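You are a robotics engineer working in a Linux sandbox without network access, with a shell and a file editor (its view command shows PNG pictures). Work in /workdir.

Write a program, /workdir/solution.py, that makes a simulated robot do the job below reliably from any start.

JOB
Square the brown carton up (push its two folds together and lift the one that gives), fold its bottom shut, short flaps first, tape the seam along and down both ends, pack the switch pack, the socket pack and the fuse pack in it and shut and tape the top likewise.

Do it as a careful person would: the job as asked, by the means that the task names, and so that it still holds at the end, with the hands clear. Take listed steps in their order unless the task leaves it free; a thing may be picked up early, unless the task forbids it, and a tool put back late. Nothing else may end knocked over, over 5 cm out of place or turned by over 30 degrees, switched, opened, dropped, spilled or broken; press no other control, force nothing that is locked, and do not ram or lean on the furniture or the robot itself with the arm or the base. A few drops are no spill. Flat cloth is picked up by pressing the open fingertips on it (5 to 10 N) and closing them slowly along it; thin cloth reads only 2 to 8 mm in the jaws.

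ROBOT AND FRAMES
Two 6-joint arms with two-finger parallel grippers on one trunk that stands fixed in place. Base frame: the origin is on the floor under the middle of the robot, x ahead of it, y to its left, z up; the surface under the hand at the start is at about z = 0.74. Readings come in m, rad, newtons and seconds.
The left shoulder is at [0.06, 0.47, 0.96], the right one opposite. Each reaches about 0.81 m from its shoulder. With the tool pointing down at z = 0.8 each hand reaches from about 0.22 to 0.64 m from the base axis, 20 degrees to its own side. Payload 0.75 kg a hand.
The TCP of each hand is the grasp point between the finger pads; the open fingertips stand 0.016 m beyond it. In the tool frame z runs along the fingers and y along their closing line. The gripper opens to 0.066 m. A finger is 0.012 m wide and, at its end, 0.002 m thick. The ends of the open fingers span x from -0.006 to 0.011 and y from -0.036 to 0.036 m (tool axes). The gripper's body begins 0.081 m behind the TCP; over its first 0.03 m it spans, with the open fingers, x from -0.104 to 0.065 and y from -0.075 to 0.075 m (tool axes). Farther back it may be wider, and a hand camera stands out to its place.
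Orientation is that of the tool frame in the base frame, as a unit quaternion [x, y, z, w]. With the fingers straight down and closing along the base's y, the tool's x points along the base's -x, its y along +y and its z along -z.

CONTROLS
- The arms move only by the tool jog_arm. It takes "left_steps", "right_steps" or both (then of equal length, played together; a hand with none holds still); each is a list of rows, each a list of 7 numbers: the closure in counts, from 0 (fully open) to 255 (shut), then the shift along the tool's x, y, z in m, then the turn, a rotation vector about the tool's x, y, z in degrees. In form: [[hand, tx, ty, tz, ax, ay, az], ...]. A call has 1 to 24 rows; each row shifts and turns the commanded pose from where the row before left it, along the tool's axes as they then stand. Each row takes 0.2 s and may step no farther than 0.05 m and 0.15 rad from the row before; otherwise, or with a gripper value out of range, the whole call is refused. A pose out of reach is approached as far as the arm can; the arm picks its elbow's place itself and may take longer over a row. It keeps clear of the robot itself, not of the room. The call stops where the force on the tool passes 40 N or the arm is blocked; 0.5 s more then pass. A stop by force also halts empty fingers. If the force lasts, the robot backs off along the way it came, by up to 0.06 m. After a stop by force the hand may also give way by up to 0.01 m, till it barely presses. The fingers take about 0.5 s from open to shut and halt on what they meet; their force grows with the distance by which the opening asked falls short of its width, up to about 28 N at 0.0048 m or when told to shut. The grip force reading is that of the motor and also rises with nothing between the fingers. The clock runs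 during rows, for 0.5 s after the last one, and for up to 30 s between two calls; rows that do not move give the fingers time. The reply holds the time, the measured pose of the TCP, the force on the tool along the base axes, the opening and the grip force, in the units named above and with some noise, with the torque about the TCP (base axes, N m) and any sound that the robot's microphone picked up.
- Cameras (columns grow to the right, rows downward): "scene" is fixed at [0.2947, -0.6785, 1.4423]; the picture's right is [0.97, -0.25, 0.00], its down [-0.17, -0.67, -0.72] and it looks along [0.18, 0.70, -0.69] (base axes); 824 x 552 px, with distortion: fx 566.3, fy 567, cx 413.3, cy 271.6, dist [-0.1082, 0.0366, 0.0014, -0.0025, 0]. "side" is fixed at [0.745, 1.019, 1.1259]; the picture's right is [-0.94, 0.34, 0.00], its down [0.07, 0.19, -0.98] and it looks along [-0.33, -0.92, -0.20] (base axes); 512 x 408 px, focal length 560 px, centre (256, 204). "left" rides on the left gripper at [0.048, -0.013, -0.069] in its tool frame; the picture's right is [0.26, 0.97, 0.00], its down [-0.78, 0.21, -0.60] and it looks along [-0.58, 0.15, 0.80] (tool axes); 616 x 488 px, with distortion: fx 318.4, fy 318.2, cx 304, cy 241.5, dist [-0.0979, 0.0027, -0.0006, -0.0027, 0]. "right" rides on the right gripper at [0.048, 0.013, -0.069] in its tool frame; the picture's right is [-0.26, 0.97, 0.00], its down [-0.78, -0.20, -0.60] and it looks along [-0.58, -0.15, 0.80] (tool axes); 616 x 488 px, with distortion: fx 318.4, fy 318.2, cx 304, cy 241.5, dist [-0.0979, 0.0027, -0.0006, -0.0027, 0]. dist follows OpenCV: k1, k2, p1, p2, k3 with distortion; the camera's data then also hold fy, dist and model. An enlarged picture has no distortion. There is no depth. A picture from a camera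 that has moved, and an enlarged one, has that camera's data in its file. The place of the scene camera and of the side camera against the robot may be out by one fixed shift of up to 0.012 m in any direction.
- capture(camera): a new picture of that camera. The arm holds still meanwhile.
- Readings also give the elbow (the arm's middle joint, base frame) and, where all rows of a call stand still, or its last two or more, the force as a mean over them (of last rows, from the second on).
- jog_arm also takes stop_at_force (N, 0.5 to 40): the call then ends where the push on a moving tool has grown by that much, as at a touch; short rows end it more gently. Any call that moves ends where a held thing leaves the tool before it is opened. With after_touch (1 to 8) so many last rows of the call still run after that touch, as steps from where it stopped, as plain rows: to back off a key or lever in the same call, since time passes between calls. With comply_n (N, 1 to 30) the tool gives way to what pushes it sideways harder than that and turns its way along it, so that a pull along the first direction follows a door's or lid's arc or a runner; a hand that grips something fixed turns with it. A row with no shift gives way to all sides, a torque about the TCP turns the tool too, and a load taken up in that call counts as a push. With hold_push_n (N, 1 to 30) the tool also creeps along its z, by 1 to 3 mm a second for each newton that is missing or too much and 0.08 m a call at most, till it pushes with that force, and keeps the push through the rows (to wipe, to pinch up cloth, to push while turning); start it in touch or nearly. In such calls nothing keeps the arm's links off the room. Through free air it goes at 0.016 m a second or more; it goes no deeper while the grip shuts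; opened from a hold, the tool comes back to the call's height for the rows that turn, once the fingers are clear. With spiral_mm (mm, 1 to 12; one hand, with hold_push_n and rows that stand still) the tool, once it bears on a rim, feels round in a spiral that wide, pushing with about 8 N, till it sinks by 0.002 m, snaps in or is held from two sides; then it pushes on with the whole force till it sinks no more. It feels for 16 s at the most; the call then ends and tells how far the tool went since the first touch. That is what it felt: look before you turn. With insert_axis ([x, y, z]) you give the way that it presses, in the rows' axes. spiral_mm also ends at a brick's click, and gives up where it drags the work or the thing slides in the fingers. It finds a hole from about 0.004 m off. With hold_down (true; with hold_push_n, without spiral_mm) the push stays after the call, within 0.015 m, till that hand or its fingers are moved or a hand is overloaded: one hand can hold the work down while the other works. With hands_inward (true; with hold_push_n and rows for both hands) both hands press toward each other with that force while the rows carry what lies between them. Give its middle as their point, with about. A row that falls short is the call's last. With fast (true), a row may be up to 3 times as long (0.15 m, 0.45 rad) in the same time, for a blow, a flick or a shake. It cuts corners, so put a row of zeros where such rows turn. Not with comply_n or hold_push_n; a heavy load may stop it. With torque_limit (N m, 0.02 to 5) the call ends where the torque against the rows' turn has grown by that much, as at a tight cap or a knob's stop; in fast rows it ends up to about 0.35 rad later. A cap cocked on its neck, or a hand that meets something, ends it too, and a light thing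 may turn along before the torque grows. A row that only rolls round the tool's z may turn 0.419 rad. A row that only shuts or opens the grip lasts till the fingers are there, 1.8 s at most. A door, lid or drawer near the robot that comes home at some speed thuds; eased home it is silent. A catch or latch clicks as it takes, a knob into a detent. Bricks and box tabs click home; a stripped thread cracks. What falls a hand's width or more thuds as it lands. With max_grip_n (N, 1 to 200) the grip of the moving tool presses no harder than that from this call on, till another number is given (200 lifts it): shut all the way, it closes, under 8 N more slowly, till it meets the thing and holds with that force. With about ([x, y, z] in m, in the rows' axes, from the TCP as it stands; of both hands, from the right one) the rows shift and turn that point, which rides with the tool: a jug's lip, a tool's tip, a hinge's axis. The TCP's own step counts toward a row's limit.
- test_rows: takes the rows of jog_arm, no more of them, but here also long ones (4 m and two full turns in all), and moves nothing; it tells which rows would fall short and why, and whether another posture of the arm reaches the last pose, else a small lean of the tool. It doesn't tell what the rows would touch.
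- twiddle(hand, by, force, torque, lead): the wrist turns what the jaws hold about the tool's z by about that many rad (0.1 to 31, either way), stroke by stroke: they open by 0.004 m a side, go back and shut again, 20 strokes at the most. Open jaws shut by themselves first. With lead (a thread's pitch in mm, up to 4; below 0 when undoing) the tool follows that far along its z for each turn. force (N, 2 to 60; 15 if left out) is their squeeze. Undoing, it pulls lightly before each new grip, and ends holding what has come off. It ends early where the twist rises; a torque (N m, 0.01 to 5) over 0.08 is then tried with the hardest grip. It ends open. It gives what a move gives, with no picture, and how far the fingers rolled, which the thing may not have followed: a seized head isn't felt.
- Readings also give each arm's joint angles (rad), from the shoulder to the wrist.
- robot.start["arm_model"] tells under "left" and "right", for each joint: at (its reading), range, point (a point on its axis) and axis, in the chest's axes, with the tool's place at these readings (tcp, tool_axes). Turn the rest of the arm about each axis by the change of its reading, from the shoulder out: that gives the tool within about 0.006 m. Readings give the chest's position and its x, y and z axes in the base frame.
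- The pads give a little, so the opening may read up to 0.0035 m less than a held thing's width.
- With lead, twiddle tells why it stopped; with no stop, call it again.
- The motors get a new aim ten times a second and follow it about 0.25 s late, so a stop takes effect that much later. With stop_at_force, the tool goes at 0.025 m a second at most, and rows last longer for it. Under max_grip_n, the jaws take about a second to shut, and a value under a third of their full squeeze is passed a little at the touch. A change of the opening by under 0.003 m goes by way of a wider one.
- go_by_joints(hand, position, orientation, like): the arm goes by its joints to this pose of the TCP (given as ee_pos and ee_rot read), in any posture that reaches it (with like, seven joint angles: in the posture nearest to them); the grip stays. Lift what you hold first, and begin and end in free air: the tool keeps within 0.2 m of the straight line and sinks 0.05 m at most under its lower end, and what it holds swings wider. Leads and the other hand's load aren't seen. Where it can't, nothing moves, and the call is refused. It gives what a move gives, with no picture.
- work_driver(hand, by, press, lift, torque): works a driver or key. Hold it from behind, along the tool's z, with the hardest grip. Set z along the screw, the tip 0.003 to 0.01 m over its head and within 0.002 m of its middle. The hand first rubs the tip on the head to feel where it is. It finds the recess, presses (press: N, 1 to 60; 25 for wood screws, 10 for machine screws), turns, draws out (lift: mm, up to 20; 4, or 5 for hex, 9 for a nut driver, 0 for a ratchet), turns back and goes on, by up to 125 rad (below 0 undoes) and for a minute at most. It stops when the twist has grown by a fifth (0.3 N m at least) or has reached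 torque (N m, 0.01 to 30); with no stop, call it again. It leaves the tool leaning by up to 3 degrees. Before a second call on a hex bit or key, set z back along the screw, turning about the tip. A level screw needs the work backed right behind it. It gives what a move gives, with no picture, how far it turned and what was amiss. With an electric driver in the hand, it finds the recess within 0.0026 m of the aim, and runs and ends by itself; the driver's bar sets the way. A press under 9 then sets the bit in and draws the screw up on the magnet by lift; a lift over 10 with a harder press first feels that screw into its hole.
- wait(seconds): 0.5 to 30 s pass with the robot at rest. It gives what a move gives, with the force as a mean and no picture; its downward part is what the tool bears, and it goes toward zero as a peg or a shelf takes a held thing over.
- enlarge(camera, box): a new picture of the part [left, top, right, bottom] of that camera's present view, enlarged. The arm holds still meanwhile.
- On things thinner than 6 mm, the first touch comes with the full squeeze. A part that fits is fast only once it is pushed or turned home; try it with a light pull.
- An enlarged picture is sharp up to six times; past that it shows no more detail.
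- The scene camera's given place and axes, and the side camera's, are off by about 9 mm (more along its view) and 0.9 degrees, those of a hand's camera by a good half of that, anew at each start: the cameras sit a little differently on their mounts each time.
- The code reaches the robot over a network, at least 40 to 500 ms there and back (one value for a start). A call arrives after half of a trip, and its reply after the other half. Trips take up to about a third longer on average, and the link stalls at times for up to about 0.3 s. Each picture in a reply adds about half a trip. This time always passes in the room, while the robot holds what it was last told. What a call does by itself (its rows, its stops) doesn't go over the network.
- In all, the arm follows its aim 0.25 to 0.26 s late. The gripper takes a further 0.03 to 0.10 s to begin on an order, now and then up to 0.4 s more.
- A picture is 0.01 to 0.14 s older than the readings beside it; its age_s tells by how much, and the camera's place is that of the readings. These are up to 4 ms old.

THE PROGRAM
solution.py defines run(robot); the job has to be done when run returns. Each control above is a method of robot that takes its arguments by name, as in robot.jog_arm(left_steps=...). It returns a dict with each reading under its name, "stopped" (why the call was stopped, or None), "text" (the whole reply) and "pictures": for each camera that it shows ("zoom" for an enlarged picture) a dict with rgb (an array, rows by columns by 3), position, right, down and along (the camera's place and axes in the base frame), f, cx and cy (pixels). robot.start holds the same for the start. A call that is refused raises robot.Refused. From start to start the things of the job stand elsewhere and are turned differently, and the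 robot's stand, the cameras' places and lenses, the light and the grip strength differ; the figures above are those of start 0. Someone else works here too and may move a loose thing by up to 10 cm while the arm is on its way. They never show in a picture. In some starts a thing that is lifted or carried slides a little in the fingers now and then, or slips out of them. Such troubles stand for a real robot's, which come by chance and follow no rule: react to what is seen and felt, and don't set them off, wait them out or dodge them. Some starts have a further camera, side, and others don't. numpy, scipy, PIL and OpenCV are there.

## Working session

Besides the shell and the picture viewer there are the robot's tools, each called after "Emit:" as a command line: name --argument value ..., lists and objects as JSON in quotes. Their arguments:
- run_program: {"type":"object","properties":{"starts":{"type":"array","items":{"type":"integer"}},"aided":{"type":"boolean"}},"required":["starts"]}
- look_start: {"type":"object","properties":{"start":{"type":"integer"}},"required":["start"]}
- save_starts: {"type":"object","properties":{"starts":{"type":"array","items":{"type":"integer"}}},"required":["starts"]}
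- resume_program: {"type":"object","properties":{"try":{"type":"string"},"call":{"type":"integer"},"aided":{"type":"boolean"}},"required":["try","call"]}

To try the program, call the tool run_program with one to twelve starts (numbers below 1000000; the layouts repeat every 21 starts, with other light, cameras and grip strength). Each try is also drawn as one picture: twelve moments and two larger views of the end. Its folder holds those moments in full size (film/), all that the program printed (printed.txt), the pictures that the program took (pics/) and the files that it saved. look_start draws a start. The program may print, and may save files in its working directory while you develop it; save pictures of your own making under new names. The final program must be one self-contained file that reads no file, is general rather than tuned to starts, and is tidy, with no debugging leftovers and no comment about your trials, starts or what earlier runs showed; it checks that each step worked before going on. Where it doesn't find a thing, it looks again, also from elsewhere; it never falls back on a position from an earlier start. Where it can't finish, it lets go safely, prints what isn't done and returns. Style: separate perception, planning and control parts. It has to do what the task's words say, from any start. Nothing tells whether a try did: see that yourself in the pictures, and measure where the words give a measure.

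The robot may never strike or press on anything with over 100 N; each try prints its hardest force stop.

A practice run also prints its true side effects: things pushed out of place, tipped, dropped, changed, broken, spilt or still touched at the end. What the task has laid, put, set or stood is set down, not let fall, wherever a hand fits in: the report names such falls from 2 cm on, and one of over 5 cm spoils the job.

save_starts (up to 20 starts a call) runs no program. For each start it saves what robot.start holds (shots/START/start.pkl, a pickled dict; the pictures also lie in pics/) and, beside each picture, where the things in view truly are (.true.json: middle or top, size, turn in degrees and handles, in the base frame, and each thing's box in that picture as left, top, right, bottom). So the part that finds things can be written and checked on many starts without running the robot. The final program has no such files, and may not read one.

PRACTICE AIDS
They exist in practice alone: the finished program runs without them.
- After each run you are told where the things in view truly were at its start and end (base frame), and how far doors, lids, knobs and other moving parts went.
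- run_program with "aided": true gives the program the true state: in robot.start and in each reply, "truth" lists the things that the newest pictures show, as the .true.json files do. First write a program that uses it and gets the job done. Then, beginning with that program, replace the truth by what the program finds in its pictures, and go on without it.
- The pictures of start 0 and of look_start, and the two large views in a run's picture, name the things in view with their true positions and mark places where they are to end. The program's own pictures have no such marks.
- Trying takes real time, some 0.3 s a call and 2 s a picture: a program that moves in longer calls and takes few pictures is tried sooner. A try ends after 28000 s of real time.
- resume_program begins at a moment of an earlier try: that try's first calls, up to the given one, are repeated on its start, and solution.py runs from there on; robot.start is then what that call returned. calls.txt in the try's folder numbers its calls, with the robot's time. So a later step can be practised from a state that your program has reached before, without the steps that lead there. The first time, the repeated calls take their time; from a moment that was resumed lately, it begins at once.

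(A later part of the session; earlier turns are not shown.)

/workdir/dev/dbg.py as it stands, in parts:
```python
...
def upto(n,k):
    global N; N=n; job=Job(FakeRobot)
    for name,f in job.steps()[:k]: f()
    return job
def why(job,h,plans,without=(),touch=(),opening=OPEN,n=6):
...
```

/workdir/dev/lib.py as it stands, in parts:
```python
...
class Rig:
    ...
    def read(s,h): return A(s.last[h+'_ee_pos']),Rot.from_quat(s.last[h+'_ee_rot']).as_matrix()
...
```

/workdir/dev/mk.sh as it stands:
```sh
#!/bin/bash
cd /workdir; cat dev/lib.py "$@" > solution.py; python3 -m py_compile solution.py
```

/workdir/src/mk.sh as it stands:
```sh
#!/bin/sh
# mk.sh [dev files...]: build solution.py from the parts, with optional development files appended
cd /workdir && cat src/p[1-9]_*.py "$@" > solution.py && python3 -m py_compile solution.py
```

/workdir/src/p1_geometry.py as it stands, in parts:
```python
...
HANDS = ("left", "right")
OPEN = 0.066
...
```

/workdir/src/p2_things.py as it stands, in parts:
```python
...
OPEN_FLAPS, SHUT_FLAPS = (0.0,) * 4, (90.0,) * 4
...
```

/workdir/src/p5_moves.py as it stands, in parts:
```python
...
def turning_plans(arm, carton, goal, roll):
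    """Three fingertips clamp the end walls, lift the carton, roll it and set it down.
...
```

```bash
cd /workdir && cat src/p2_things.py src/p8_eyes.py
```

```text
# ======================================================================================
# Models of the things
# ======================================================================================

TABLE = 0.74
BOARD = 0.0035
HALF_LENGTH, HALF_WIDTH = 0.1118, 0.0768         # to the middle of the walls' board
SHORT_HINGE, LONG_HINGE = 0.0475, 0.051          # from the middle of the walls
FLAP = 0.075
SHUT = LONG_HINGE + BOARD / 2
OPEN_FLAPS, SHUT_FLAPS = (0.0,) * 4, (90.0,) * 4


@dataclass(frozen=True)
class Carton:
    """The carton is a tube with four flaps at either mouth.

    u runs along its long walls, `axis` through the tube and w across. The `upper` mouth is the
    one that `axis` points to: on top when the carton stands, its bottom when it lies. Flaps are
    listed as -u, +u (the short ones), -w, +w; 0 is straight, 90 shut, below 0 splayed.
    `corner` is the angle between the walls: about 2 when flat, 90 when square.
    """
    x: float
    y: float
    yaw: float
    lying: bool = True
    corner: float = 2.0
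    upper: tuple = OPEN_FLAPS
    lower: tuple = OPEN_FLAPS

    @property
    def axes(self):
        u = heading(self.yaw)
        axis = np.cross(u, Z) if self.lying else Z
        return np.column_stack([u, np.cross(axis, u), axis])

    @property
    def rise(self):
        """Half the distance between the long walls."""
        return (HALF_WIDTH - BOARD / 2) * sin(self.corner) + BOARD / 2

    @property
    def centre(self):
        if self.lying:
            return vec(self.x, self.y, TABLE + self.rise + BOARD / 2)
        return vec(self.x, self.y, TABLE + max(SHUT, LONG_HINGE + FLAP * cos(self.lower[2])))

    def at(self, along, across, height):
        return self.centre + self.axes @ vec(along, across, height)

    def ground(self):
        """A tall box over the ground that it takes."""
        along, across = HALF_LENGTH + HALF_WIDTH * abs(cos(self.corner)), HALF_WIDTH + BOARD / 2
        half = vec(along, LONG_HINGE + FLAP if self.lying else across, 1)
        return Box("ground", vec(self.x, self.y, TABLE), turn(Z, self.yaw), half)

    def wall(self, side):
        """Middle, inward normal, hinge height and half length of a wall, in the carton's axes."""
        sign = 1 if side % 2 else -1
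        c, s = cos(self.corner), sin(self.corner)
        if side < 2:
            return sign * vec(0.11 + s * BOARD / 2, -c * BOARD / 2, 0), -sign * vec(s, -c, 0), SHORT_HINGE, 0.075
        return sign * vec(0.075 * c, self.rise, 0), -sign * Y, LONG_HINGE, 0.11

    def hinge(self, side):
        """Middle of an upper flap's hinge, and its wall's inward normal."""
        middle, inward, height, _ = self.wall(side)
        return self.centre + self.axes @ (middle + height * Z), self.axes @ inward

    def boxes(self):
        out = []
        for side in range(4):
            middle, inward, height, length = self.wall(side)
            edge = np.cross(Z, inward)
            out.append(Box(f"carton wall {side}", middle, np.column_stack([inward, edge, Z]),
                           vec(BOARD / 2, length, height)))
            for mouth, sign, angles in (("upper", 1, self.upper), ("lower", -1, self.lower)):
                tilt = angles[side]
                along = sign * cos(tilt) * Z + sin(tilt) * inward
                out.append(Box(f"carton {mouth} flap {side}", middle + sign * height * Z + along * FLAP / 2,
                               np.column_stack([np.cross(edge, along), edge, along]),
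                               vec(BOARD / 2, length - 0.001, FLAP / 2)))
        centre, axes = self.centre, self.axes
        return [box.placed(centre, axes) for box in out]


PACK_SIZES = {"switch pack": (0.115, 0.056, 0.034), "socket pack": (0.115, 0.056, 0.038),
              "fuse pack": (0.085, 0.05, 0.034)}


@dataclass(frozen=True)
class Pack:
    name: str
    x: float
    y: float
    yaw: float
    size: tuple
    foot: float = TABLE

    @property
    def centre(self):
        return vec(self.x, self.y, self.foot + self.size[2] / 2)

    @property
    def axes(self):
        return turn(Z, self.yaw)

    def boxes(self):
        return [Box(self.name, self.centre, self.axes, vec(*self.size) / 2)]

    def spheres(self):
        length, width, height = np.array(self.size) / 2
        return np.array([[along, across, 0, height + 0.003] for across in (height - width, width - height)
                         for along in np.linspace(height - length, length - height, 4)])


# The tape gun's frame: origin in the middle of the handle, x toward the nose, z up when it lies.
GUN_HEIGHT = 0.029
ROLL, ROLL_RADIUS = vec(0.1283, 0.0267, 0), 0.054
ROLLER, ROLLER_RADIUS = vec(0.2335, -0.0335, 0), 0.0125
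TAPE_WIDTH, HANDLE_WIDTH = 0.048, 0.022
GUN_MASS, GUN_BALANCE = 0.55, vec(0.12, 0, 0)
GUN_PARTS = [block("gun handle", (-0.06, -0.011, -0.016), (0.068, 0.011, 0.016)),
             Drum("gun roll", ROLL, np.eye(3), vec(ROLL_RADIUS, ROLL_RADIUS, TAPE_WIDTH / 2)),
             Drum("gun hub", ROLL, np.eye(3), vec(0.038, 0.038, TAPE_WIDTH / 2 + 0.0005)),
             Box("gun tape", vec(0.1985, -0.012, 0), turn(Z, -55), vec(0.041, 0.0005, TAPE_WIDTH / 2)),
             Drum("gun roller", ROLLER, np.eye(3), vec(ROLLER_RADIUS, ROLLER_RADIUS, 0.026))]
GUN_SPHERES = np.array([[-0.045, 0, 0, 0.02], [0, 0, 0, 0.02], [*ROLLER, 0.029], [0.2, -0.01, 0, 0.029]]
                       + [[*(ROLL + 0.03 * heading(a)), 0.029] for a in range(0, 360, 60)])


@dataclass(frozen=True)
class Gun:
    x: float
    y: float
    yaw: float

    @property
    def centre(self):
        return vec(self.x, self.y, TABLE + GUN_HEIGHT)

    @property
    def axes(self):
        return turn(Z, self.yaw)

    def boxes(self):
        return [box.placed(self.centre, self.axes) for box in GUN_PARTS]


@dataclass
class Grip:
    """The pose of the fingertips in the frame of a thing."""
    point: np.ndarray
    axes: np.ndarray

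    def on(self, centre, axes):
        """The fingertips' pose when the thing has this one."""
        return centre + axes @ self.point, axes @ self.axes

    def carried(self, point, tool):
        """The thing's pose when the fingertips have this one."""
        axes = tool @ self.axes.T
        return point - axes @ self.point, axes

    def in_tool(self, points):
        return (points - self.point) @ self.axes + TIP

    def spheres(self, spheres):
        return np.column_stack([self.in_tool(spheres[:, :3]), spheres[:, 3]])


@dataclass
class Scene:
    """What is known to stand on the table."""
    carton: Carton = None
    gun: Gun = None
    packs: dict = field(default_factory=dict)
    fixtures: list = field(default_factory=list)
    table: np.ndarray = None                     # outline of the table top

    def boxes(self, without=()):
        things = [thing for thing in (self.carton, self.gun, *self.packs.values()) if thing is not None]
        boxes = [box for thing in things for box in thing.boxes()] + self.fixtures + [PLATFORM]
        return [box for box in boxes if not box.name.startswith(tuple(without))]

    def on_table(self, points):
        """How far points lie within the table's outline."""
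        sides = unit(np.roll(self.table, -1, 0) - self.table)
        inward = sides[:, ::-1] * vec(-1, 1)
        inward *= np.sign(((self.table.mean(0) - self.table) * inward).sum(1))[:, None]
        return (points[..., :2] @ inward.T - (self.table * inward).sum(1)).min(-1)


# ======================================================================================
# Perception: finding the things
# ======================================================================================

# Before the survey, everything low over the table or far out on it counts as taken.
UNSEEN = [block("unseen", (0.2, -0.8, 0.7), (1, 0.6, 0.86)), block("unseen", (0.66, -0.8, 0.7), (1, 0.6, 1.2))]


def leaflet_box(points):
    """The space that the slanted leaflet at the back of the table takes, from points seen on it."""
    points = points[(points[:, 2] > 0.79) & (points[:, 2] < 1.1) & (points[:, 0] > 0.55) & (np.abs(points[:, 1]) < 0.5)]
    if len(points) < 60:
        return block("leaflet", (0.7, -0.45, TABLE), (1, 0.4, 1.05))
    on = np.ones(len(points), bool)
    for tolerance in (0.08, 0.03, 0.012, 0.006):
        middle = np.median(points[on], axis=0)
        normal = np.linalg.svd(points[on] - middle, full_matrices=False)[2][2]
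        on = np.abs((points - middle) @ normal) < tolerance
    axes = frame(normal * np.sign(normal[0]), Z)
    across = np.percentile((points[on] - middle) @ axes[:, 0], (0.5, 99.5)) + (-0.03, 0.03)
    foot = (TABLE - middle[2]) / axes[2, 1]
    return block("leaflet", (across[0], foot, -0.003), (across[1], foot + 0.33, 0.1)).placed(middle, axes)


class Eyes:
    """Takes pictures with the hands' cameras and keeps the scene up to date from them."""

    def __init__(self, control, mover, scene):
        self.control, self.mover, self.planner, self.scene = control, mover, mover.planner, scene
        self.mounts = {hand: given_mount(control.reading, hand) for hand in HANDS}
        self.card = {hand: PLAIN_CARD for hand in HANDS}
        for hand in HANDS:
            control.arms[hand].camera = self.mounts[hand]

    def take(self, hand):
        control = self.control
        return View(control.capture(hand), hand, self.mounts[hand], control.arms,
                    {own: control.measured(own) for own in HANDS}, {own: control.width(own) for own in HANDS})

    def maps(self, views, colour):
        return [colour_map(view, colour, self.card) for view in views]

    def spot(self, views, colour, height, boxes, yaws, plane=None):
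        """The best place for a footprint of that colour at that height: score, x, y, yaw."""
        plane = plane or Plane(height)
        return plane.best_match(plane.mean(views, self.maps(views, colour))[0], boxes, yaws)

    def survey(self):
        """Look the table over, calibrate the arms by it and find everything."""
        self.scene.fixtures, views = UNSEEN, []
        for attempt in range(3):
            for hand in HANDS:
                self.mover.park(other(hand))
                for posture in SURVEY[hand]:
                    varied = np.array(posture) + attempt * vec(0.06, -0.04, 0, 0, -0.08, 0.25)
                    if self.mover.try_reach(hand, varied, hold=2):
                        views.append(self.take(hand))
            if self.study(views[-24:]):
                return
        raise Failure("not all of the things were found on the table")

    def study(self, views):
        calibration = Calibration(views, self.mounts)
        found = [self.spot(views, "card", 0.75, [block("", (-0.185, -0.125, -1), (0.185, 0.125, 1))],
                           range(-140, -39, 4), Plane(0.75, 0.006))]
        self.learn_card(views, Carton(*found[0][1:]))
        found += [self.spot(views, name, TABLE + size[2], Pack(name, 0, 0, 0, size).boxes(), range(0, 180, 6))
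                  for name, size in PACK_SIZES.items()]
        found.append(self.spot(views, "red", TABLE + 0.049, [GUN_PARTS[0], GUN_PARTS[2]], range(-180, 180, 4)))
        if min(score for score, *_ in found) < 0.3 or np.median(np.abs(calibration.misses())) > 1:
            return False
        count = len(calibration.values)

        def make(values):
            calibration.apply(values[:count])
            carton, *packs, gun = values[count:].reshape(-1, 3)
            self.scene.carton, self.scene.gun = Carton(*carton), Gun(*gun)
            self.scene.packs = {name: Pack(name, *place, size) for (name, size), place in zip(PACK_SIZES.items(), packs)}
            return self.scene.boxes(without=("unseen", "platform", "leaflet", "beyond"))

        values, support = fit_edges(make, np.r_[calibration.values, np.array(found)[:, 1:].ravel()],
                                    np.r_[Calibration.SPREAD, [0.02, 0.02, 5] * len(found)], views, [],
                                    reaches=(10, 6, 4, 2.5), spacing=0.012,
                                    further=lambda trial: calibration.residuals(trial[:count]))
        make(values)
        calibration.adopt(values[:count])
        self.scene.table = self.table_outline(views)
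        right_edge = self.scene.table[:, 1].min()
        self.scene.fixtures = [leaflet_box(calibration.points()),
                               block("beyond", (0.6, -1.2, TABLE), (1.2, right_edge - 0.03, 1.1))]
        return support > 0.5

    def learn_card(self, views, carton):
        """Colours are judged against that of the carton, as each camera sees it."""
        points = np.array([[carton.at(along, carton.rise, height) for along in np.linspace(-0.14, 0.14, 15)]
                           for height in np.linspace(-0.1, 0.1, 11)])
        for hand in HANDS:
            seen = np.vstack([view.sample(view.rgb, view.project(points))[
                view.sample(view.free.astype(np.uint8), view.project(points)) > 0]
                for view in views if view.hand == hand])
            if len(seen) > 30:
                self.card[hand] = np.median(tones(seen), axis=0)

    def table_outline(self, views):
        """A convex polygon round the things that is known to be table top."""
        plane = Plane(TABLE)
        wood = plane.mean(views, self.maps(views, "table"))[0] > 0.5
        things = [*self.scene.packs.values(), self.scene.gun]
        gaps = np.min([box.distance(plane.points) for thing in things for box in thing.boxes()], axis=0)
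        labels, _ = ndimage.label(ndimage.binary_opening(wood, iterations=3))
        near = np.unique(labels[(gaps < 0.04) & (labels > 0)])
        inside = np.isin(labels, near) | (gaps < 0.002)
        return cv2.convexHull(plane.points[inside][:, :2].astype(np.float32))[:, 0]

    def look(self, hands, target, distance, slope, earlier=(), side=None):
        """New views of the target, one from each of the hands, from other places than the earlier ones."""
        used = [view.position for view in earlier]
        for hand in hands:
            self.control.opening[hand] = OPEN
        for hand in sorted(hands, key=lambda own: np.linalg.norm(self.control.aimed(own)[0] - target)):
            for posture in self.planner.viewpoints(hand, target, distance, slope, used, side)[:60:20]:
                if self.mover.try_reach(hand, posture, hold=2):
                    arm = self.control.arms[hand]
                    used.append(arm.pose(posture, at=arm.camera[0])[0])
                    break
        return [self.take(hand) for hand in hands]

    def obstacles(self, without):
        """What may hide the thing of that name."""
        boxes = self.scene.boxes(without=(without, "leaflet", "beyond"))
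        for hand, arm in self.control.arms.items():
            point, tool = self.control.pose(hand)
            boxes += [Box(hand, point + tool @ (ball[:3] - TIP), tool, np.full(3, ball[3]))
                      for ball in arm.held if hand != without]
        return boxes

    def fit(self, make, starts, steps, spread, views, colour, name):
        """The values under which `make(values)` agrees with the views, and how well it does, from 0 to 1."""
        others = self.obstacles(name)
        values, cover = fit_outline(make, starts, steps, views, self.maps(views, colour), others)
        values, support = max((fit_edges(make, values, spread, views, others, reaches)
                               for reaches in ((6, 4, 2.5), (14, 10, 6, 4, 2.5))), key=lambda result: result[1])
        return values, min(cover, support)

    def short_flap(self, carton, side, expected, views):
        """The carton with a short flap that leans into it, where its outline tells nothing, set by its edges."""
        def evidence(trial):
            solids = trial.boxes()
            flap = next(box for box in solids if box.name == f"carton upper flap {side}")
            return edge_evidence(flap, solids, others, views) - 0.1 * abs(trial.upper[side] - expected)

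        others, flaps = self.obstacles("carton"), carton.upper
        return max((replace(carton, upper=(*flaps[:side], angle, *flaps[side + 1:])) for angle in range(15, 100, 3)),
                   key=evidence)

    def find_carton(self, expected, likely=(), hands=HANDS, views=()):
        """Measure the carton's place and corner, and its upper flaps if other `likely` states are given."""
        count = 8 if likely and not expected.lying else 4

        def carton(values):
            upper = expected.upper if count == 4 else np.minimum(values[4:], 89)
            upper = (87, 87, *upper[2:]) if count == 8 and min(upper[2:]) > 25 else tuple(upper)
            return replace(expected, x=values[0], y=values[1], yaw=values[2], upper=upper,
                           corner=float(np.clip(values[3], 2, 140)))

        self.scene.carton, views = expected, list(views)
        for attempt in range(3):
            while len(views) < 2 * (attempt + 1):
                views += self.look(hands, expected.centre + 0.03 * Z, 0.37 + 0.03 * attempt, 50, views)
            starts = [vec(own.x, own.y, own.yaw, own.corner, *own.upper)[:count] for own in (expected, *likely)]
            if attempt:
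                starts += [starts[0] + np.r_[0.07 * heading(way)[:2], [0] * (count - 2)] for way in range(0, 360, 60)]
            values, quality = self.fit(lambda trial: carton(trial).boxes(), starts,
                                       vec(0.003, 0.003, 1.5, 2, 4, 4, 4, 4)[:count],
                                       vec(0.01, 0.01, 4, 5, 10, 10, 10, 10)[:count], views, "carton", "carton")
            if quality > 0.5:
                found = carton(values)
                for side in (0, 1):
                    if count == 8 and found.upper[side] > 20 and min(found.upper[2:]) <= 25:
                        found = self.short_flap(found, side, expected.upper[side], views)
                self.scene.carton = found
                return found
        raise Failure("the carton is not seen as it should be")

    def find_lying(self, expected, name, hand, distance):
        """Measure where a pack or the gun lies, from afar as well if it is not at its place."""
        def thing(values):
            return replace(expected, x=values[0], y=values[1], yaw=values[2])

        views, guess = [], expected
        for attempt in range(5):
            views += self.look([hand], guess.centre, distance + 0.12 * (attempt % 2), 65, views)
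            own = [box.placed(-Z * expected.centre[2], np.eye(3)) for box in thing((0, 0, 0)).boxes()]
            height = max(box.corners()[:, 2].max() for box in expected.boxes()) - 0.003
            score, *place = self.spot(views, name, height, own[:3:2], range(-180, 180, 6))
            starts = [vec(guess.x, guess.y, guess.yaw), vec(*place)]
            values, quality = self.fit(lambda trial: thing(trial).boxes(), starts, vec(0.002, 0.002, 1.5),
                                       vec(0.01, 0.01, 4), views, name, name)
            if quality > (0.5 if attempt or name == "gun" else 0.85):
                return thing(values)
            guess = thing(values) if quality > 0.5 else thing(place) if score > 0.25 else expected
        raise Failure(f"the {name} is not found")

    def find_pack(self, expected, hand="left"):
        self.scene.packs[expected.name] = expected
        self.scene.packs[expected.name] = self.find_lying(expected, expected.name, hand, 0.24)
        return self.scene.packs[expected.name]

    def find_gun(self):
        self.scene.gun = self.find_lying(self.scene.gun, "gun", "right", 0.3)
        return self.scene.gun

    def find_held(self, hand, grip, boxes, colour, views):
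        """Measure how a thing sits in a hand. None if the views do not show it."""
        point, tool = self.control.pose(hand)

        def seated(values):
            axes = grip.axes @ from_rotvec(np.radians(values[3:]))
            return Grip(grip.point + grip.axes @ values[:3], axes)

        def make(values):
            pose = seated(values).carried(point, tool)
            return [box.placed(*pose) for box in boxes]

        spread = vec(0.006, 0.003, 0.006, 2, 5, 2)
        values, quality = self.fit(make, [np.zeros(6)], spread / 3, spread, views, colour, hand)
        return seated(values) if quality > 0.45 else None
```

```bash
cd /workdir && cat dev/grid.py dev/dbg.py dev/mall.sh; cat dev/aid.py
```

```text
exec(open('/workdir/dev/dbg.py').read())
job=upto(12,7); S=job.scene; C=S.carton; arm=job.arms['right']; S.gun=replace(S.gun,y=-.6); packs=S.packs; S.packs={}
def m(f):
    try: r=f()
    except Failure: return ' --'
    if not r: return ' --'
    r=r.values() if isinstance(r,dict) else [r]
    return '%3d'%(100*min(joint_margin(p.path).min() for p in r))
def tape(c):
    worst=1
    for d in ((0,0,0),(-.008,-.02,0),(0,-0.005,0),(.012,-.02,0)):
        p=taping_plan(c,GUN_GRIP); P,T=interpolate([x for s in p.stages for x in s]); P=P+c.axes@vec(*d)
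        worst=min(worst,max(np.nan_to_num(joint_margin(arm.joints(P,T,f)).min(),nan=-1) for f in (False,True)))
    return '%3d'%(100*worst) if worst>0 else ' --'
def sw(c,long,goal):
    S.carton=c; return m(lambda:job.both(lambda a:flap_plans(a,c,long,goal),[f"carton upper flap {k}" for k in ((2,3) if long else (0,1))],("carton",),(0,0),-.012))
def place(c,name):
    S.carton=c; p=packs[name]; return '%3d'%sum(job.placing(p,pack_slots(S,p),g) is not None for g,_ in pack_grips(p))
print('yaw dx dy | shortB longB tapeB turn splS splL sw so fu shortT tuck longT tapeT')
for yaw in map(int,sys.argv[1:]):
  for dx,dy in ((0,-25),(0,0),(0,20),(0,40),(-25,0),(25,0)):
    c=replace(C,x=.38+dx/1000,y=-.09+dy/1000,yaw=yaw); b=replace(c,lower=OPEN_FLAPS,upper=OPEN_FLAPS); o=[sw(b,False,158),sw(replace(b,upper=(88,88,0,0)),True,94),tape(b)]
    S.carton=b2=replace(b,upper=SHUT_FLAPS); g=replace(c,upper=OPEN_FLAPS)
    o+=[max(m(lambda:job.both(lambda a:turning_plans(a,b2,g,r),("carton",),(),(0,OPEN),-.008)) for r in (180,-180))]
    o+=[sw(g,False,-105),sw(replace(c,upper=(-60,-60,0,0)),True,-34)]+[place(c,n) for n in PACK_SIZES]+[sw(c,False,104)]
    S.carton=t=replace(c,upper=(58,60,-17,-15)); o+=[m(lambda:job.both(lambda a:tucking_plans(a,t),[f"carton upper flap {k}" for k in (0,1,3)],("carton",),(0,OPEN),-.015)),sw(replace(c,upper=(88,77,-17,22)),True,94),tape(c)]
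    print('%3d %3d %3d |'%(yaw,dx,dy),*o,flush=True)
__name__='x'
exec(open('/workdir/dev/mock.py').read())
Control,Eyes=MControl,MEyes
def upto(n,k):
    global N; N=n; job=Job(FakeRobot)
    for name,f in job.steps()[:k]: f()
    return job
def why(job,h,plans,without=(),touch=(),opening=OPEN,n=6):
    arm=job.arms[h]; out=[]; boxes=job.scene.boxes(without)
    for i,p in enumerate(plans):
        P,T=interpolate([x for s in p.stages for x in s])
        for fl in (False,True):
            q=arm.joints(P,T,fl); m=joint_margin(q); k=m.argmin(); jump=np.nanmax(np.abs(np.diff(q,axis=0)),initial=0)
            g=[(job.planner.clearance(h,q,[b] if b else [],opening,touch).min(),b.name if b else 'table') for b in [None]+boxes]; g=min(g,key=lambda x:x[0])
            kk=job.planner.clearance(h,q,boxes,opening,touch).argmin()
            out.append((min(m.min(),.6-jump),i,fl,k,len(q),q[k],g,kk))
    out.sort(key=lambda o:-o[0])
    for o in out[:n]: print(h,'m %.2f'%o[0],o[1:5],o[5],'gap %.3f'%o[6][0],o[6][1],o[7])
#!/bin/bash
cd /workdir; export OMP_NUM_THREADS=1
python3 dev/mock.py 0 1 2 3 4 5 6 7 8 9 > /tmp/m1.txt 2>&1 & python3 dev/mock.py 10 11 12 13 14 15 16 17 18 19 > /tmp/m2.txt 2>&1; wait
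cat /tmp/m1.txt /tmp/m2.txt | python3 -c "
import sys,re
for part in sys.stdin.read().split('== layout ')[1:]:
    L=part.splitlines(); print(L[0],'slides',sum('slide l' in l or 'slide r' in l for l in L),L[-1][:150])
"


# ---------------------------------------------------------------- development shim
import pickle, sys, time, traceback, base64, zlib
np.set_printoptions(precision=3, suppress=True, linewidth=200)
RESUME = None
LAST = 99
EXPERIMENT = None
TRUST = False
JOINTS = []
LOG = open('log.txt', 'w')
def log(*a, show=False):
    print(*a, file=LOG, flush=True)
    if show: print(*a)
def f3(v, k=1000): return '(' + ' '.join('%.0f' % (k * x) for x in v) + ')'
class Spy:
    def __init__(s, robot):
        s.robot, s.start, s.Refused, s.n, s.truth, s.job = robot, robot.start, robot.Refused, 0, {}, None
        s.keep(robot.start)
    def keep(s, r):
        t = r.get('truth')
        if t:
            for x in (t['things'] if isinstance(t, dict) else t): s.truth[x['name']] = {**x, 'n': s.n}
    def __getattr__(s, name):
        def call(**k):
            try: r = getattr(s.robot, name)(**k)
            except s.Refused as e:
                log('   refused', name, str(e)[:150]); raise
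            s.n += 1; s.keep(r)
            names = [f.name + ':%d' % f.lineno if i == 0 else f.name for i, f in enumerate([f for f in traceback.extract_stack()[::-1] if hasattr(Job, f.name) or hasattr(Eyes, f.name)][:2])]
            o = '%d t%.0f %s %s' % (s.n, r.get('time', 0), name[:4], '<'.join(names))
            if 'left_ee_pos' in r and name != 'capture':
                c = s.job.control; keep = c.reading; c.reading = r
                for h in HANDS:
                    if h + '_steps' in k or k.get('hand') == h or name == 'wait':
                        JOINTS.append((h, c.measured(h), c.command[h], r[h + '_contact_force'], r[h + '_ft_torque'], s.n))
                        o += ' %s%d%s F%s w%.0f' % (h[0].upper(), len(k.get(h + '_steps', [])), f3(c.pose(h)[0]), f3(r[h + '_contact_force'], 1), 1000 * r[h + '_grip_width'])
                c.reading = keep
                if 'right wall' in ' '.join(s.truth): o += ' | ' + brief(s)
            o += ''.join(' ' + l.strip() for l in r.get('text', '').splitlines() if 'heard:' in l)
            log(o)
            if r.get('stopped'): log('%d %s STOP %s' % (s.n, names, r['stopped'][:110]), show=True)
            return r
        return call
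def true_pose(spy):
    T = lambda k: spy.truth['brown carton ' + k]
    fresh = lambda names: max(names, key=lambda k: T(k).get('n', 0))
    wall = fresh(['right wall', 'left wall', 'back wall']); h = unit(-np.array(T(wall)['axis']))
    a = 180 - T(wall)['now'] if wall == 'back wall' else T(wall)['now']
    flap = fresh(['front bottom flap', 'front top flap', 'back bottom flap', 'back top flap'])
    u = np.array(T(flap)['axis']) * (-1 if flap in ('front bottom flap', 'back top flap') else 1); u = unit(u - h * (u @ h)); w = np.cross(u, h)
    k = Carton(0, 0, 0, corner=a); m = k.wall({'right wall': 1, 'left wall': 0, 'back wall': 3}[wall])[0]
    return np.array(T(wall)['centre']) - m[0] * u - m[1] * w, u, h, a
def true_carton(spy):
    c, u, h, a = true_pose(spy); F = lambda m, sides: tuple(spy.truth[f'brown carton {k} {m} flap']['now'] for k in sides.split())
    yaw = math.degrees(math.atan2(u[1], u[0]))
    if h[2] > .7: return Carton(c[0], c[1], yaw, False, 180 - a, F('top', 'left right back front'), F('bottom', 'left right back front'))
    return Carton(c[0], c[1], yaw, h[2] > -.7, a, F('bottom', 'left right front back'), F('top', 'left right front back'))
def brief(spy):
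    try:
        c, u, h, a = true_pose(spy); k = true_carton(spy)
        return '%s y%.0f h%.0f u%.0f c%.0f %s' % (f3(c), k.yaw, math.degrees(math.asin(np.clip(h[2], -1, 1))), math.degrees(math.asin(u[2])), k.corner, f3(k.upper, 1))
    except KeyError: return '?'
def plain(x):
    if isinstance(x, Grip): return ('Grip', x.point, x.axes)
    if isinstance(x, Box): return (type(x).__name__, x.name, x.centre, x.axes, x.half)
    if isinstance(x, (Carton, Pack, Gun, Scene)): return (type(x).__name__, *[plain(v) for v in x.__dict__.values()])
    if isinstance(x, dict): return {k: plain(v) for k, v in x.items()}
    if isinstance(x, list): return [plain(v) for v in x]
    return x
def unplain(x):
    if isinstance(x, tuple) and x and isinstance(x[0], str) and x[0] in ('Grip', 'Box', 'Drum', 'Carton', 'Pack', 'Gun', 'Scene'): return globals()[x[0]](*[unplain(v) for v in x[1:]])
    if isinstance(x, dict): return {k: unplain(v) for k, v in x.items()}
    if isinstance(x, list): return [unplain(v) for v in x]
    return x
def arm_state(arms): return {h: (a.offsets, a.seat, a.camera, a.held) for h, a in arms.items()}
RealEyes = Eyes
class Eyes(RealEyes):
    shift = np.zeros(3); taken = []; count = 0
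    @property
    def spy(s): return s.control.robot
    def moved(s, t):
        p = turn(Z, s.shift[2]) @ vec(t.x - .45, t.y + .1, 0) + vec(.45 + s.shift[0], s.shift[1] - .1, 0)
        return replace(t, x=p[0], y=p[1], yaw=t.yaw + s.shift[2])
    def true(s, like):
        T = s.spy.truth
        if isinstance(like, Carton): return s.moved(true_carton(s.spy))
        if isinstance(like, Gun): t = T['red tape gun']; return s.moved(Gun(*t['handles'][0][:2], t['yaw']))
        t = T[like.name]; return s.moved(Pack(like.name, *t['centre'][:2], t['yaw'], like.size, t['foot_top_z'][0]))
    def take(s, hand):
        v = super().take(hand); s.taken.append(v); return v
    def fit(s, *a):
        r = super().fit(*a); s.quality.append(round(float(r[1]), 2)); return r
    def record(s, kind, args, f, views=()):
        s.taken, s.quality, before, t = list(views), [], plain(s.scene), time.process_time()
        try: got = f()
        except Failure as e: got = None; err = e
        s.count += 1
        pickle.dump(dict(kind=kind, args=plain(list(args)), scene=before, arms=arm_state(s.control.arms), card=s.card, mounts=s.mounts, truth=s.spy.truth, shift=s.shift, got=plain(got),
            poses={h: s.control.pose(h) for h in HANDS},
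            views=[(cv2.imencode('.png', v.rgb)[1], v.hand, v.f, v.middle, v.postures, v.openings) for v in s.taken]), open('see%03d_%s.pkl' % (s.spy.n, kind), 'wb'))
        s.note = '%d see %s n%d q%s %.0fs' % (s.spy.n, kind, len(s.taken), s.quality, time.process_time() - t)
        return got
    def judge(s, got, like):
        if not s.spy.truth:
            log(s.note, got and (f3((got.x, got.y)) + ' %.1f' % got.yaw + (' c%.0f %s' % (got.corner, f3(got.upper, 1)) if isinstance(got, Carton) else '')), show=not got)
            if got is None: raise Failure('not seen')
            return got
        t = s.true(like)
        if got is None:
            log(s.note, 'FAILED', show=True)
            if TRUST: raise Failure('not seen')
            return t
        d = [got.x - t.x, got.y - t.y]; dy = wrap(got.yaw - t.yaw, 180 if isinstance(t, Pack) else 360); o = f3(d) + ' %.1f' % dy
        bad = np.hypot(*d) > .006 or abs(dy) > 3
        if isinstance(t, Carton):
            e = np.array(got.upper) - t.upper; o += ' c%.0f %s' % (got.corner - t.corner, f3(e, 1)); bad |= abs(got.corner - t.corner) > 5 or np.abs(e).max() > 12
        log(s.note, 'err', o, 'BAD' if bad else '', show=bad)
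        return t if bad and not TRUST else got
    def survey(s):
        s.record('survey', (), super().survey)
        S = s.scene
        if s.spy.truth:
            s.spy.capture(camera='scene')
            things = [S.carton, S.gun, *S.packs.values()]
            def err(sh):
                s.shift = sh; return np.array([[k.x - s.true(k).x, k.y - s.true(k).y] for k in things]).ravel()
            s.shift = least_squares(err, np.zeros(3), x_scale=[.01, .01, 1]).x
            log(s.note, 'shift', s.shift, 'err', f3(err(s.shift)), f3([wrap(k.yaw - s.true(k).yaw, 180) for k in things], 1), show=True)
    def find_carton(s, expected, likely=(), hands=HANDS, views=()):
        got = s.record('carton', (expected, list(likely)), lambda: RealEyes.find_carton(s, expected, likely, hands, views), views)
        s.scene.carton = s.judge(got, expected); return s.scene.carton
    def find_lying(s, expected, *a):
        return s.judge(s.record('lying', (expected, *a), lambda: RealEyes.find_lying(s, expected, *a)), expected)
    def find_held(s, hand, grip, boxes, colour, views):
        got = s.record('held', (hand, grip, boxes, colour), lambda: RealEyes.find_held(s, hand, grip, boxes, colour, views), views)
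        o = 'none' if got is None else f3(grip.axes.T @ (got.point - grip.point)) + f3(np.degrees(to_rotvec(grip.axes.T @ got.axes)), 1)
        if s.spy.truth and colour != 'gun':
            for g in (grip, got or grip):
                c = g.carried(*s.control.pose(hand))[0]; t = s.true(Pack(colour, 0, 0, 0, (0, 0, 0))); o += ' err' + f3([c[0] - t.x, c[1] - t.y, c[2] - s.spy.truth[colour]['centre'][2]])
        log(s.note, o, show=got is None); return got
RealRoller = Roller
class Roller(RealRoller):
    def truly(s):
        spy = s.control.robot
        if not spy.truth: return ''
        t = spy.truth['red tape gun']; h = np.array(t['handles'][0]); d = unit(np.array(t['centre']) - h); A = s.grip.carried(*s.control.pose('right'))[1]
        A = turn(Z, -spy.job.eyes.shift[2]) @ A; A = from_rotvec(np.cross(unit(A @ vec(.0933, .0173, 0)), d)) @ A; k = true_carton(spy); B = k.axes.T @ A
        return 'true%s%s p%.0f axle%s' % ('' if t['n'] == spy.n else '?', f3((h + A @ ROLLER - k.at(0, 0, SHUT)) @ k.axes), np.degrees(np.arctan2(-B[2, 0], B[0, 0])), f3(B[::2, 2], 57))
    def roll(s, way, *a, **k):
        n = []
        if way is TAPING['beside']: RIPS.clear(); s.lat = []
        for w in way:
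            n += super().roll([w], *a, **k); t = s.truly(); log('     roller', w, f3(s.place()), t, 'give', f3(s.give), 'aside %.0f' % (1000 * s.aside))
            if t.startswith('true(') and a: s.lat.append(int(t.split()[1]))
        RIPS.append(''.join(x[0] for x in n))
        if way is TAPING['cut']: log('  strip', '|'.join(RIPS), f3(s.give), 'lateral', min(s.lat, default=0), max(s.lat, default=0), show=True)
        return n
    def lift_off(s): log('  SNAG', sys.exc_info()[1], '|'.join(RIPS), f3(s.place()), f3(s.give), s.truly(), show=True); super().lift_off()
RIPS = []
def run(robot):
    global given_mount
    spy = Spy(robot); first = 0; t0 = time.time()
    if RESUME:
        st = pickle.loads(zlib.decompress(base64.b64decode(RESUME))); given_mount = lambda r, h: st['mounts'][h]
        spy.n = st['n'] + 1; spy.start = robot.wait(seconds=0.5); spy.keep(spy.start)
    job = spy.job = Job(spy)
    if RESUME:
        first = st['k']; spy.truth = {**st['truth'], **spy.truth} if spy.truth else {}
        for h in HANDS: a = job.arms[h]; a.offsets, a.seat, a.camera, _ = st['arms'][h]; job.control.take_over(h)
        job.scene.__dict__.update(unplain(st['scene']).__dict__); job.work = unplain(st['work']); job.control.opening.update(st['opening'])
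        job.eyes.card, job.eyes.shift, job.eyes.mounts = st['card'], st['shift'], st['mounts']; job.control.command.update(st['command'])
    try:
        for k, (name, step) in list(enumerate(job.steps()))[first:LAST + 1]:
            pickle.dump(dict(k=k, n=spy.n, truth=spy.truth, arms=arm_state(job.arms), scene=plain(job.scene), work=plain(job.work), opening=job.control.opening, command=job.control.command,
                             card=job.eyes.card, shift=job.eyes.shift, mounts=job.eyes.mounts), open('state%d.pkl' % k, 'wb'))
            log('== %d %s @%d %.0fs %s' % (k, name, spy.n, time.time() - t0, brief(spy) if spy.truth else ''), show=True)
            (EXPERIMENT(job, spy) if EXPERIMENT else step())
    except Exception as e:
        log('TROUBLE', repr(e), [(f.name, f.lineno) for f in traceback.extract_tb(e.__traceback__)][1:], show=True)
    log('end @%d %s' % (spy.n, brief(spy) if spy.truth else ''), show=True)
    pickle.dump(JOINTS, open('joints.pkl', 'wb'))
    if not EXPERIMENT: job.withdraw()
```

```bash
cd /workdir && src/mk.sh && export OMP_NUM_THREADS=1 && sed -i 's/for dx,dy in ((0,-25),(0,0),(0,20),(0,40),(-25,0),(25,0)):/for dx,dy in ((0,0),(0,15),(0,30),(0,45),(-15,15),(15,15)):/' dev/grid.py && (time python3 dev/grid.py -46 -43 > /tmp/g1.txt & python3 dev/grid.py -40 -37 > /tmp/g2.txt; wait) ; cat /tmp/g1.txt /tmp/g2.txt
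```

```text
yaw dx dy | shortB longB tapeB turn splS splL sw so fu shortT tuck longT tapeT
-46   0   0 |  28  18  18  12  40  45  16  22   2  15  22  16  25
-46   0  15 |  29  20  --  12  37  41  20  32   4  14  20  19  22
-46   0  30 |  29  22  --   7  32  53  26  38  10  16  18  21  --
-46   0  45 |  28  25  --   2  29  55  34  46  12  14  16  23  --
-46 -15  15 |  29  21  --  15  37  40  22  34  10  11  22  18  20
-46  15  15 |  29  20  --  11  30  43  20  30   2  13  18  20  23
-43   0   0 |  29  16  33  17  36  45  16  22   2  19  28  21  26
-43   0  15 |  28  18  18  17  29  42  20  32   4  16  25  17  26
-43   0  30 |  29  20  --  17  30  52  26  38  10  13  23  20  27
-43   0  45 |  28  22  --  17  29  54  34  46  12  14  22  21   6
-43 -15  15 |  28  18  19  --  40  50  22  34  10  16  27  16  25
-43  15  15 |  28  19  17  14  28  44  18  28   2  17  24  18  28
yaw dx dy | shortB longB tapeB turn splS splL sw so fu shortT tuck longT tapeT
-40   0   0 |  28  16  45   1  30  49  14  20   0  23  27  25  29
-40   0  15 |  28  17  33  --  29  50  20  30   4  19  25  16  28
-40   0  30 |  28  19  19  --  26  52  26  38  10  17  24  19  28
-40   0  45 |  29  20  --  --  26  53  34  46  12  16  24  21  29
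-40 -15  15 |  30  16  34  --  32  50  22  34   6  20  29  22  27
-40  15  15 |  29  18  32  20  25  51  16  26   2  21  24  18  30
-37   0   0 |  28  16  54   9  26  50  14  20   0  26  24  27  32
-37   0  15 |  28  17  45   8  25  51  20  30   4  24  24  17  31
-37   0  30 |  28  18  34   7  25  51  24  36  10  22  24  18  31
-37   0  45 |  28  20  20   6  25  53  34  46  12  19  24  20  31
-37 -15  15 |  29  16  45  --  30  50  22  34   6  23  25  26  29
-37  15  15 |  28  19  45   5  26  52  16  26   2  25  25  18  33
real	0m45.587s
user	0m43.637s
sys	0m0.450s
```

```bash
cd /workdir && export OMP_NUM_THREADS=1 && cat > /tmp/w.py <<'E'
exec(open('/workdir/dev/dbg.py').read())
np.set_printoptions(precision=2,suppress=True,linewidth=200)
job=upto(12,7); S=job.scene; C=S.carton; S.gun=replace(S.gun,y=-.6); S.packs={}
for yaw in (-40,-35):
  c=replace(C,x=.38,y=-.075,yaw=yaw); b2=replace(c,lower=OPEN_FLAPS,upper=SHUT_FLAPS); S.carton=b2
  for gy in (yaw,-43):
    g=replace(c,upper=OPEN_FLAPS,yaw=gy,y=-.065)
    for r in (180,-180):
      print(yaw,gy,r)
      for h in HANDS:
        why(job,h,turning_plans(job.arms[h],b2,g,r),("carton",),(),0 if h=='left' else OPEN,n=2)
E
python3 /tmp/w.py
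```

```text
-40 -40 180
left m 0.22 (5, True, np.int64(0), 42) [ 1.27  0.05  2.19  1.05 -0.34 -0.37] gap -0.008 platform 35
left m 0.17 (4, True, np.int64(22), 42) [ 0.99  0.09  2.22  0.02 -0.27  2.63] gap -0.055 platform 34
right m 0.31 (32, False, np.int64(63), 71) [ 0.33  0.91  1.21  0.9   1.33 -2.67] gap 0.037 leaflet 0
right m 0.18 (72, False, np.int64(7), 71) [0.28 1.04 0.93 1.02 1.71 0.56] gap 0.026 leaflet 0
-40 -40 -180
left m 0.22 (5, True, np.int64(0), 42) [ 1.27  0.05  2.19  1.05 -0.34 -0.37] gap -0.008 platform 35
left m 0.17 (4, True, np.int64(22), 42) [ 0.99  0.09  2.22  0.02 -0.27  2.63] gap -0.055 platform 34
right m 0.29 (127, False, np.int64(63), 71) [0.32 0.93 1.19 0.9  1.33 0.47] gap 0.037 leaflet 70
right m 0.19 (87, False, np.int64(7), 71) [ 0.28  1.03  0.95  1.02  1.7  -2.59] gap 0.035 leaflet 1
-40 -43 180
left m 0.22 (5, True, np.int64(0), 42) [ 1.27  0.05  2.19  1.05 -0.34 -0.37] gap 0.000 platform 35
left m 0.17 (4, True, np.int64(22), 42) [ 0.99  0.09  2.22  0.02 -0.27  2.63] gap -0.046 platform 35
right m 0.35 (32, False, np.int64(61), 71) [ 0.35  0.84  1.37  0.95  1.22 -2.7 ] gap 0.037 leaflet 0
right m 0.18 (72, False, np.int64(7), 71) [0.28 1.04 0.93 1.02 1.71 0.56] gap 0.026 leaflet 0
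-40 -43 -180
left m 0.22 (5, True, np.int64(0), 42) [ 1.27  0.05  2.19  1.05 -0.34 -0.37] gap 0.000 platform 35
left m 0.17 (4, True, np.int64(22), 42) [ 0.99  0.09  2.22  0.02 -0.27  2.63] gap -0.046 platform 35
right m 0.33 (127, False, np.int64(15), 71) [ 0.25  0.44  1.85  1.36  1.31 -2.72] gap 0.039 table 61
right m 0.19 (87, False, np.int64(7), 71) [ 0.28  1.03  0.95  1.02  1.7  -2.59] gap 0.035 leaflet 1
-35 -35 180
left m 0.21 (5, True, np.int64(13), 43) [ 1.05  0.25  2.19 -0.13 -0.4   0.59] gap -0.021 platform 36
left m 0.14 (4, True, np.int64(23), 43) [ 0.99  0.09  2.22  0.02 -0.27  2.63] gap -0.066 platform 35
right m 0.22 (32, False, np.int64(64), 72) [ 0.34  1.    1.03  0.86  1.43 -2.64] gap 0.023 leaflet 0
right m 0.11 (72, False, np.int64(8), 72) [0.33 1.12 0.78 1.01 1.78 0.6 ] gap 0.021 leaflet 0
-35 -35 -180
left m 0.21 (5, True, np.int64(13), 43) [ 1.05  0.25  2.19 -0.13 -0.4   0.59] gap -0.021 platform 36
left m 0.14 (4, True, np.int64(23), 43) [ 0.99  0.09  2.22  0.02 -0.27  2.63] gap -0.066 platform 35
right m 0.21 (127, False, np.int64(64), 72) [0.34 1.02 1.01 0.86 1.44 0.5 ] gap 0.019 leaflet 71
right m 0.12 (87, False, np.int64(8), 72) [ 0.33  1.1   0.81  1.01  1.77 -2.54] gap 0.019 leaflet 71
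-35 -43 180
left m 0.21 (5, True, np.int64(13), 43) [ 1.05  0.25  2.19 -0.13 -0.4   0.59] gap 0.000 platform 36
left m 0.17 (4, True, np.int64(23), 43) [ 0.99  0.09  2.22  0.02 -0.27  2.63] gap -0.046 platform 36
right m 0.28 (32, False, np.int64(7), 72) [0.32 0.94 0.99 0.87 1.56 0.56] gap 0.023 leaflet 0
right m 0.16 (22, False, np.int64(64), 72) [ 0.28  1.07  1.05  1.02  1.56 -2.68] gap 0.023 leaflet 0
-35 -43 -180
left m 0.21 (5, True, np.int64(13), 43) [ 1.05  0.25  2.19 -0.13 -0.4   0.59] gap 0.000 platform 36
left m 0.17 (4, True, np.int64(23), 43) [ 0.99  0.09  2.22  0.02 -0.27  2.63] gap -0.046 platform 36
right m 0.30 (127, False, np.int64(7), 72) [ 0.32  0.93  1.01  0.87  1.55 -2.58] gap 0.039 table 62
right m 0.14 (137, False, np.int64(64), 72) [0.28 1.08 1.03 1.02 1.57 0.47] gap 0.024 table 62
```

```bash
cd /workdir && cat dev/ed.py && cat dev/mock.py && grep -n "left the tool\|lay_back\|put_back" -B3 runs/071_start16/log.txt | head -40; grep -n "STOP" -B4 runs/070_start16/log.txt | cut -c1-200 | head -30
```

```text
def sub(f,a,b):
    import glob
    f=glob.glob(f'/workdir/src/{f}_*.py')[0] if len(f)==2 else f
    s=open(f).read(); assert s.count(a)==1,(f,s.count(a),a); open(f,'w').write(s.replace(a,b))
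def between(f,a,b,new):
    import glob
    f=glob.glob(f'/workdir/src/{f}_*.py')[0] if len(f)==2 else f
    s=open(f).read(); i=s.index(a); j=s.index(b,i+1) if b else len(s); open(f,'w').write(s[:i]+new+s[j:])
# dry run of the planning on a layout, with a perfect robot and perfect eyes
exec(open('/workdir/dev/off.py').read())
import json,traceback
class FakeRobot:
    class Refused(Exception): pass
    start={}
def layout(n):
    T={}
    for f in glob.glob(f'/workdir/shots/{n}/pics/*.true.json'):
        for x in json.load(open(f))['things']: T[x['name']]=x
    c=T['brown carton']; cc=np.array(c['centre'])+.075*heading(c['yaw'])
    packs={k:Pack(k,*T[k]['centre'][:2],T[k]['yaw'],s) for k,s in PACK_SIZES.items()}
    rng=np.random.default_rng(n); C=Carton(cc[0],cc[1],c['yaw'])
    if 'red tape gun' in T and 'handles' in T['red tape gun']: g=T['red tape gun']; G=Gun(*g['handles'][0][:2],g['yaw'])
    else:
        while True:
            G=Gun(rng.uniform(.33,.5),rng.uniform(-.52,-.33),rng.uniform(-12,20))
            if gap(laid(outline(C.ground().half),vec(C.x,C.y,C.yaw)),G.boxes())>.02: break
    left=max(p.boxes()[0].corners()[:,1].max() for p in packs.values()); left=max(left+.04,.235)
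    far=max(p.boxes()[0].corners()[:,0].max() for p in packs.values())+.03
    return C,G,packs,np.array([[.228,left],[.228,left-.775],[.85,left-.775],[.85,left]]),far
LOG=[]
class MControl(Control):
    def __init__(s,robot):
        s.robot=robot; s.arms={h:Arm(h) for h in HANDS}; s.sounds=[]; s.opening={h:OPEN for h in HANDS}; s.adrift=set(); s.calls=0; s.nrows=0; s.w={}
        s.aim={'left':vec(.881,.166,1.454,0,1.545,.878),'right':vec(1.052,.244,1.229,0,1.688,1.045)}; s.worst=1
    def measured(s,h): return s.aim[h]
    def take_over(s,h): pass
    def settle(s,h): pass
    def wait(s,t): s.nrows+=5*t
    def width(s,h): return .022 if h=='right' else .053
    def play(s,paths,hold=0,**o):
        n=max(len(p) for p in paths.values())+hold; s.calls+=-(-n//24); s.nrows+=n+3
        for h,p in paths.items():
            p=np.array(p)
            if len(p)>2 and (np.abs(np.diff(p,axis=0)).max(1)==0).sum()>0 and len(paths)==1: print('   !! held still',h,[f.name for f in traceback.extract_stack()[-5:-1]])
            s.aim[h]=p[-1]
        s.sounds+=['rip'] if len(s.arms['right'].held) else []
_roll=Roller.roll; Roller.roll=lambda s,w,face=None,step=.004:_roll(s,w,None,step)
class MEyes(Eyes):
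    def __init__(s,control,mover,scene):
        s.control,s.mover,s.planner,s.scene=control,mover,mover.planner,scene; s.pics=0
        s.mounts=pickle.load(open('/workdir/runs/057_start19/survey.pkl','rb'))[1]
        for h in HANDS: control.arms[h].camera=s.mounts[h]
    def survey(s):
        S=s.scene; S.carton,S.gun,S.packs,S.table,far=layout(N); S.fixtures=[block('leaflet',(max(far,.68),-.3,TABLE),(1,.1,1.05))]
        for h in HANDS: s.control.aim[h]=np.array(SURVEY[h][-1])
        s.mover.park('left')
    def take(s,h):
        s.pics+=1; a=s.control.arms[h]; v=type('V',(),{})(); v.position=a.pose(s.control.aim[h],at=a.camera[0])[0]; return v
    def short_flap(s,c,*a): return c
    def spot(s,*a): return (1,0,0,0)
    def fit(s,make,starts,*a): return starts[0],1
if __name__=='__main__':
    Control,Eyes=MControl,MEyes
    def spy(cls,name,show):
        f=getattr(cls,name)
        def g(s,*a,**k):
            r=f(s,*a,**k); t=show(s,r,*a)
            if t: print('   ',t)
            return r
        setattr(cls,name,g)
    V='-v' in sys.argv
    spy(Job,'slide',lambda s,r,h,p:'slide %s %s -> %s op %.3f'%(h,p.stages[1][0][0],p.stages[2][0][0],p.label))
    spy(Planner,'pair',lambda s,r,*a:(V or min(p.room for p in r.values())<0 or min(joint_margin(p.path).min() for p in r.values())<.06) and ' '.join('%s room %.3f margin %.2f cost %.2f'%(h[0],p.room,joint_margin(p.path).min(),p.cost) for h,p in r.items())+' '+sys._getframe(3).f_code.co_name)
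    spy(Mover,'try_reach',lambda s,r,h,*a:not r and 'no way '+h+' '+sys._getframe(2).f_code.co_name+' '+sys._getframe(3).f_code.co_name)
    spy(Job,'begin_alone',lambda s,r,h,p,*a:(V or p.room<0 or joint_margin(p.path).min()<.04) and '%s room %.3f margin %.2f %s'%(h[0],p.room,joint_margin(p.path).min(),sys._getframe(2).f_code.co_name))
    for N in [int(a) for a in sys.argv[1:] if a.isdigit()]:
        job=Job(FakeRobot); t0=time.time(); print('== layout',N)
        try:
            for name,f in job.steps():
                t=time.time(); f()
                if V: print(name,'%.0fs'%(time.time()-t),job.control.calls,job.eyes.pics)
            job.withdraw(); print('ok %.0fs calls %d pics %d robot %.0fs'%(time.time()-t0,job.control.calls,job.eyes.pics,job.control.nrows/5))
        except Failure as e: print('FAILED',name,e,[f.name for f in traceback.extract_tb(e.__traceback__)])
89-  strip |rrr||rrrr|rrrrrrr|r||r|r||||r|s (-12 0 7) lateral -6 7
90-534 t1327 jog_ let_go_of_carton:2424<lay_tape L14(442 -36 952) F(8 -7 -2) w0 | (368 -87 792) y-47 h90 u-0 c92 (90 90 90 90)
91-535 t1330 jog_ let_go_of_carton:2425<lay_tape L13(446 276 1216) F(6 -2 3) w0 | (368 -87 792) y-47 h90 u-0 c92 (90 90 90 90)
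92:536 t1336 jog_ begin_alone:2024<lay_back R24(445 -185 1020) F(9 7 -2) w22 | (368 -87 792) y-47 h90 u-0 c92 (90 90 90 90)
93:537 t1341 jog_ begin_alone:2024<lay_back R24(413 -479 915) F(-2 1 2) w22 | (368 -87 792) y-47 h90 u0 c92 (90 90 90 90) heard: thud
94:538 t1343 jog_ begin_alone:2024<lay_back R5(412 -478 908) F(1 1 -2) w0 | (368 -87 792) y-47 h90 u0 c92 (90 90 90 90)
95:538 ['begin_alone:2024', 'lay_back'] STOP stopped in row 3 (right hand): the held thing left the tool; the commanded pose is now the measured one
7-484 t1209 jog_ take_gun:2364<tape R4(410 -489 791) F(-3 1 5) w66 | (368 -89 792) y-47 h90 u0 c92 (89 89 52 53)
8-485 t1211 jog_ take_gun:2365<tape R4(410 -489 762) F(-3 -1 6) w66 | (368 -89 792) y-47 h90 u0 c92 (89 89 52 53)
9-486 t1212 jog_ take_up:2285<take_gun R1(410 -489 761) F(-1 1 6) w22 | (368 -89 792) y-47 h90 u0 c92 (89 89 52 53)
10-487 t1214 jog_ take_gun:2375<tape R10(416 -488 838) F(-0 2 2) w0 | (368 -89 792) y-47 h90 u0 c92 (89 89 52 53)
11:487 ['take_gun:2375', 'tape'] STOP stopped in row 8 (right hand): the held thing left the tool; the commanded pose is now the measured one
--
23-497 t1235 jog_ take_gun:2364<tape R4(409 -486 791) F(-3 0 5) w66 | (368 -89 792) y-47 h90 u0 c92 (89 89 52 53)
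24-498 t1237 jog_ take_gun:2365<tape R4(408 -487 762) F(-2 2 5) w66 | (368 -89 792) y-47 h90 u0 c92 (89 89 52 53)
25-499 t1238 jog_ take_up:2285<take_gun R1(409 -487 762) F(-2 1 6) w22 | (368 -89 792) y-47 h90 u0 c92 (89 89 52 53)
26-500 t1241 jog_ take_gun:2375<tape R10(415 -482 879) F(1 2 3) w0 | (368 -89 792) y-47 h90 u0 c92 (89 89 52 53)
27:500 ['take_gun:2375', 'tape'] STOP stopped in row 10 (right hand): the held thing left the tool; the commanded pose is now the measured one
```

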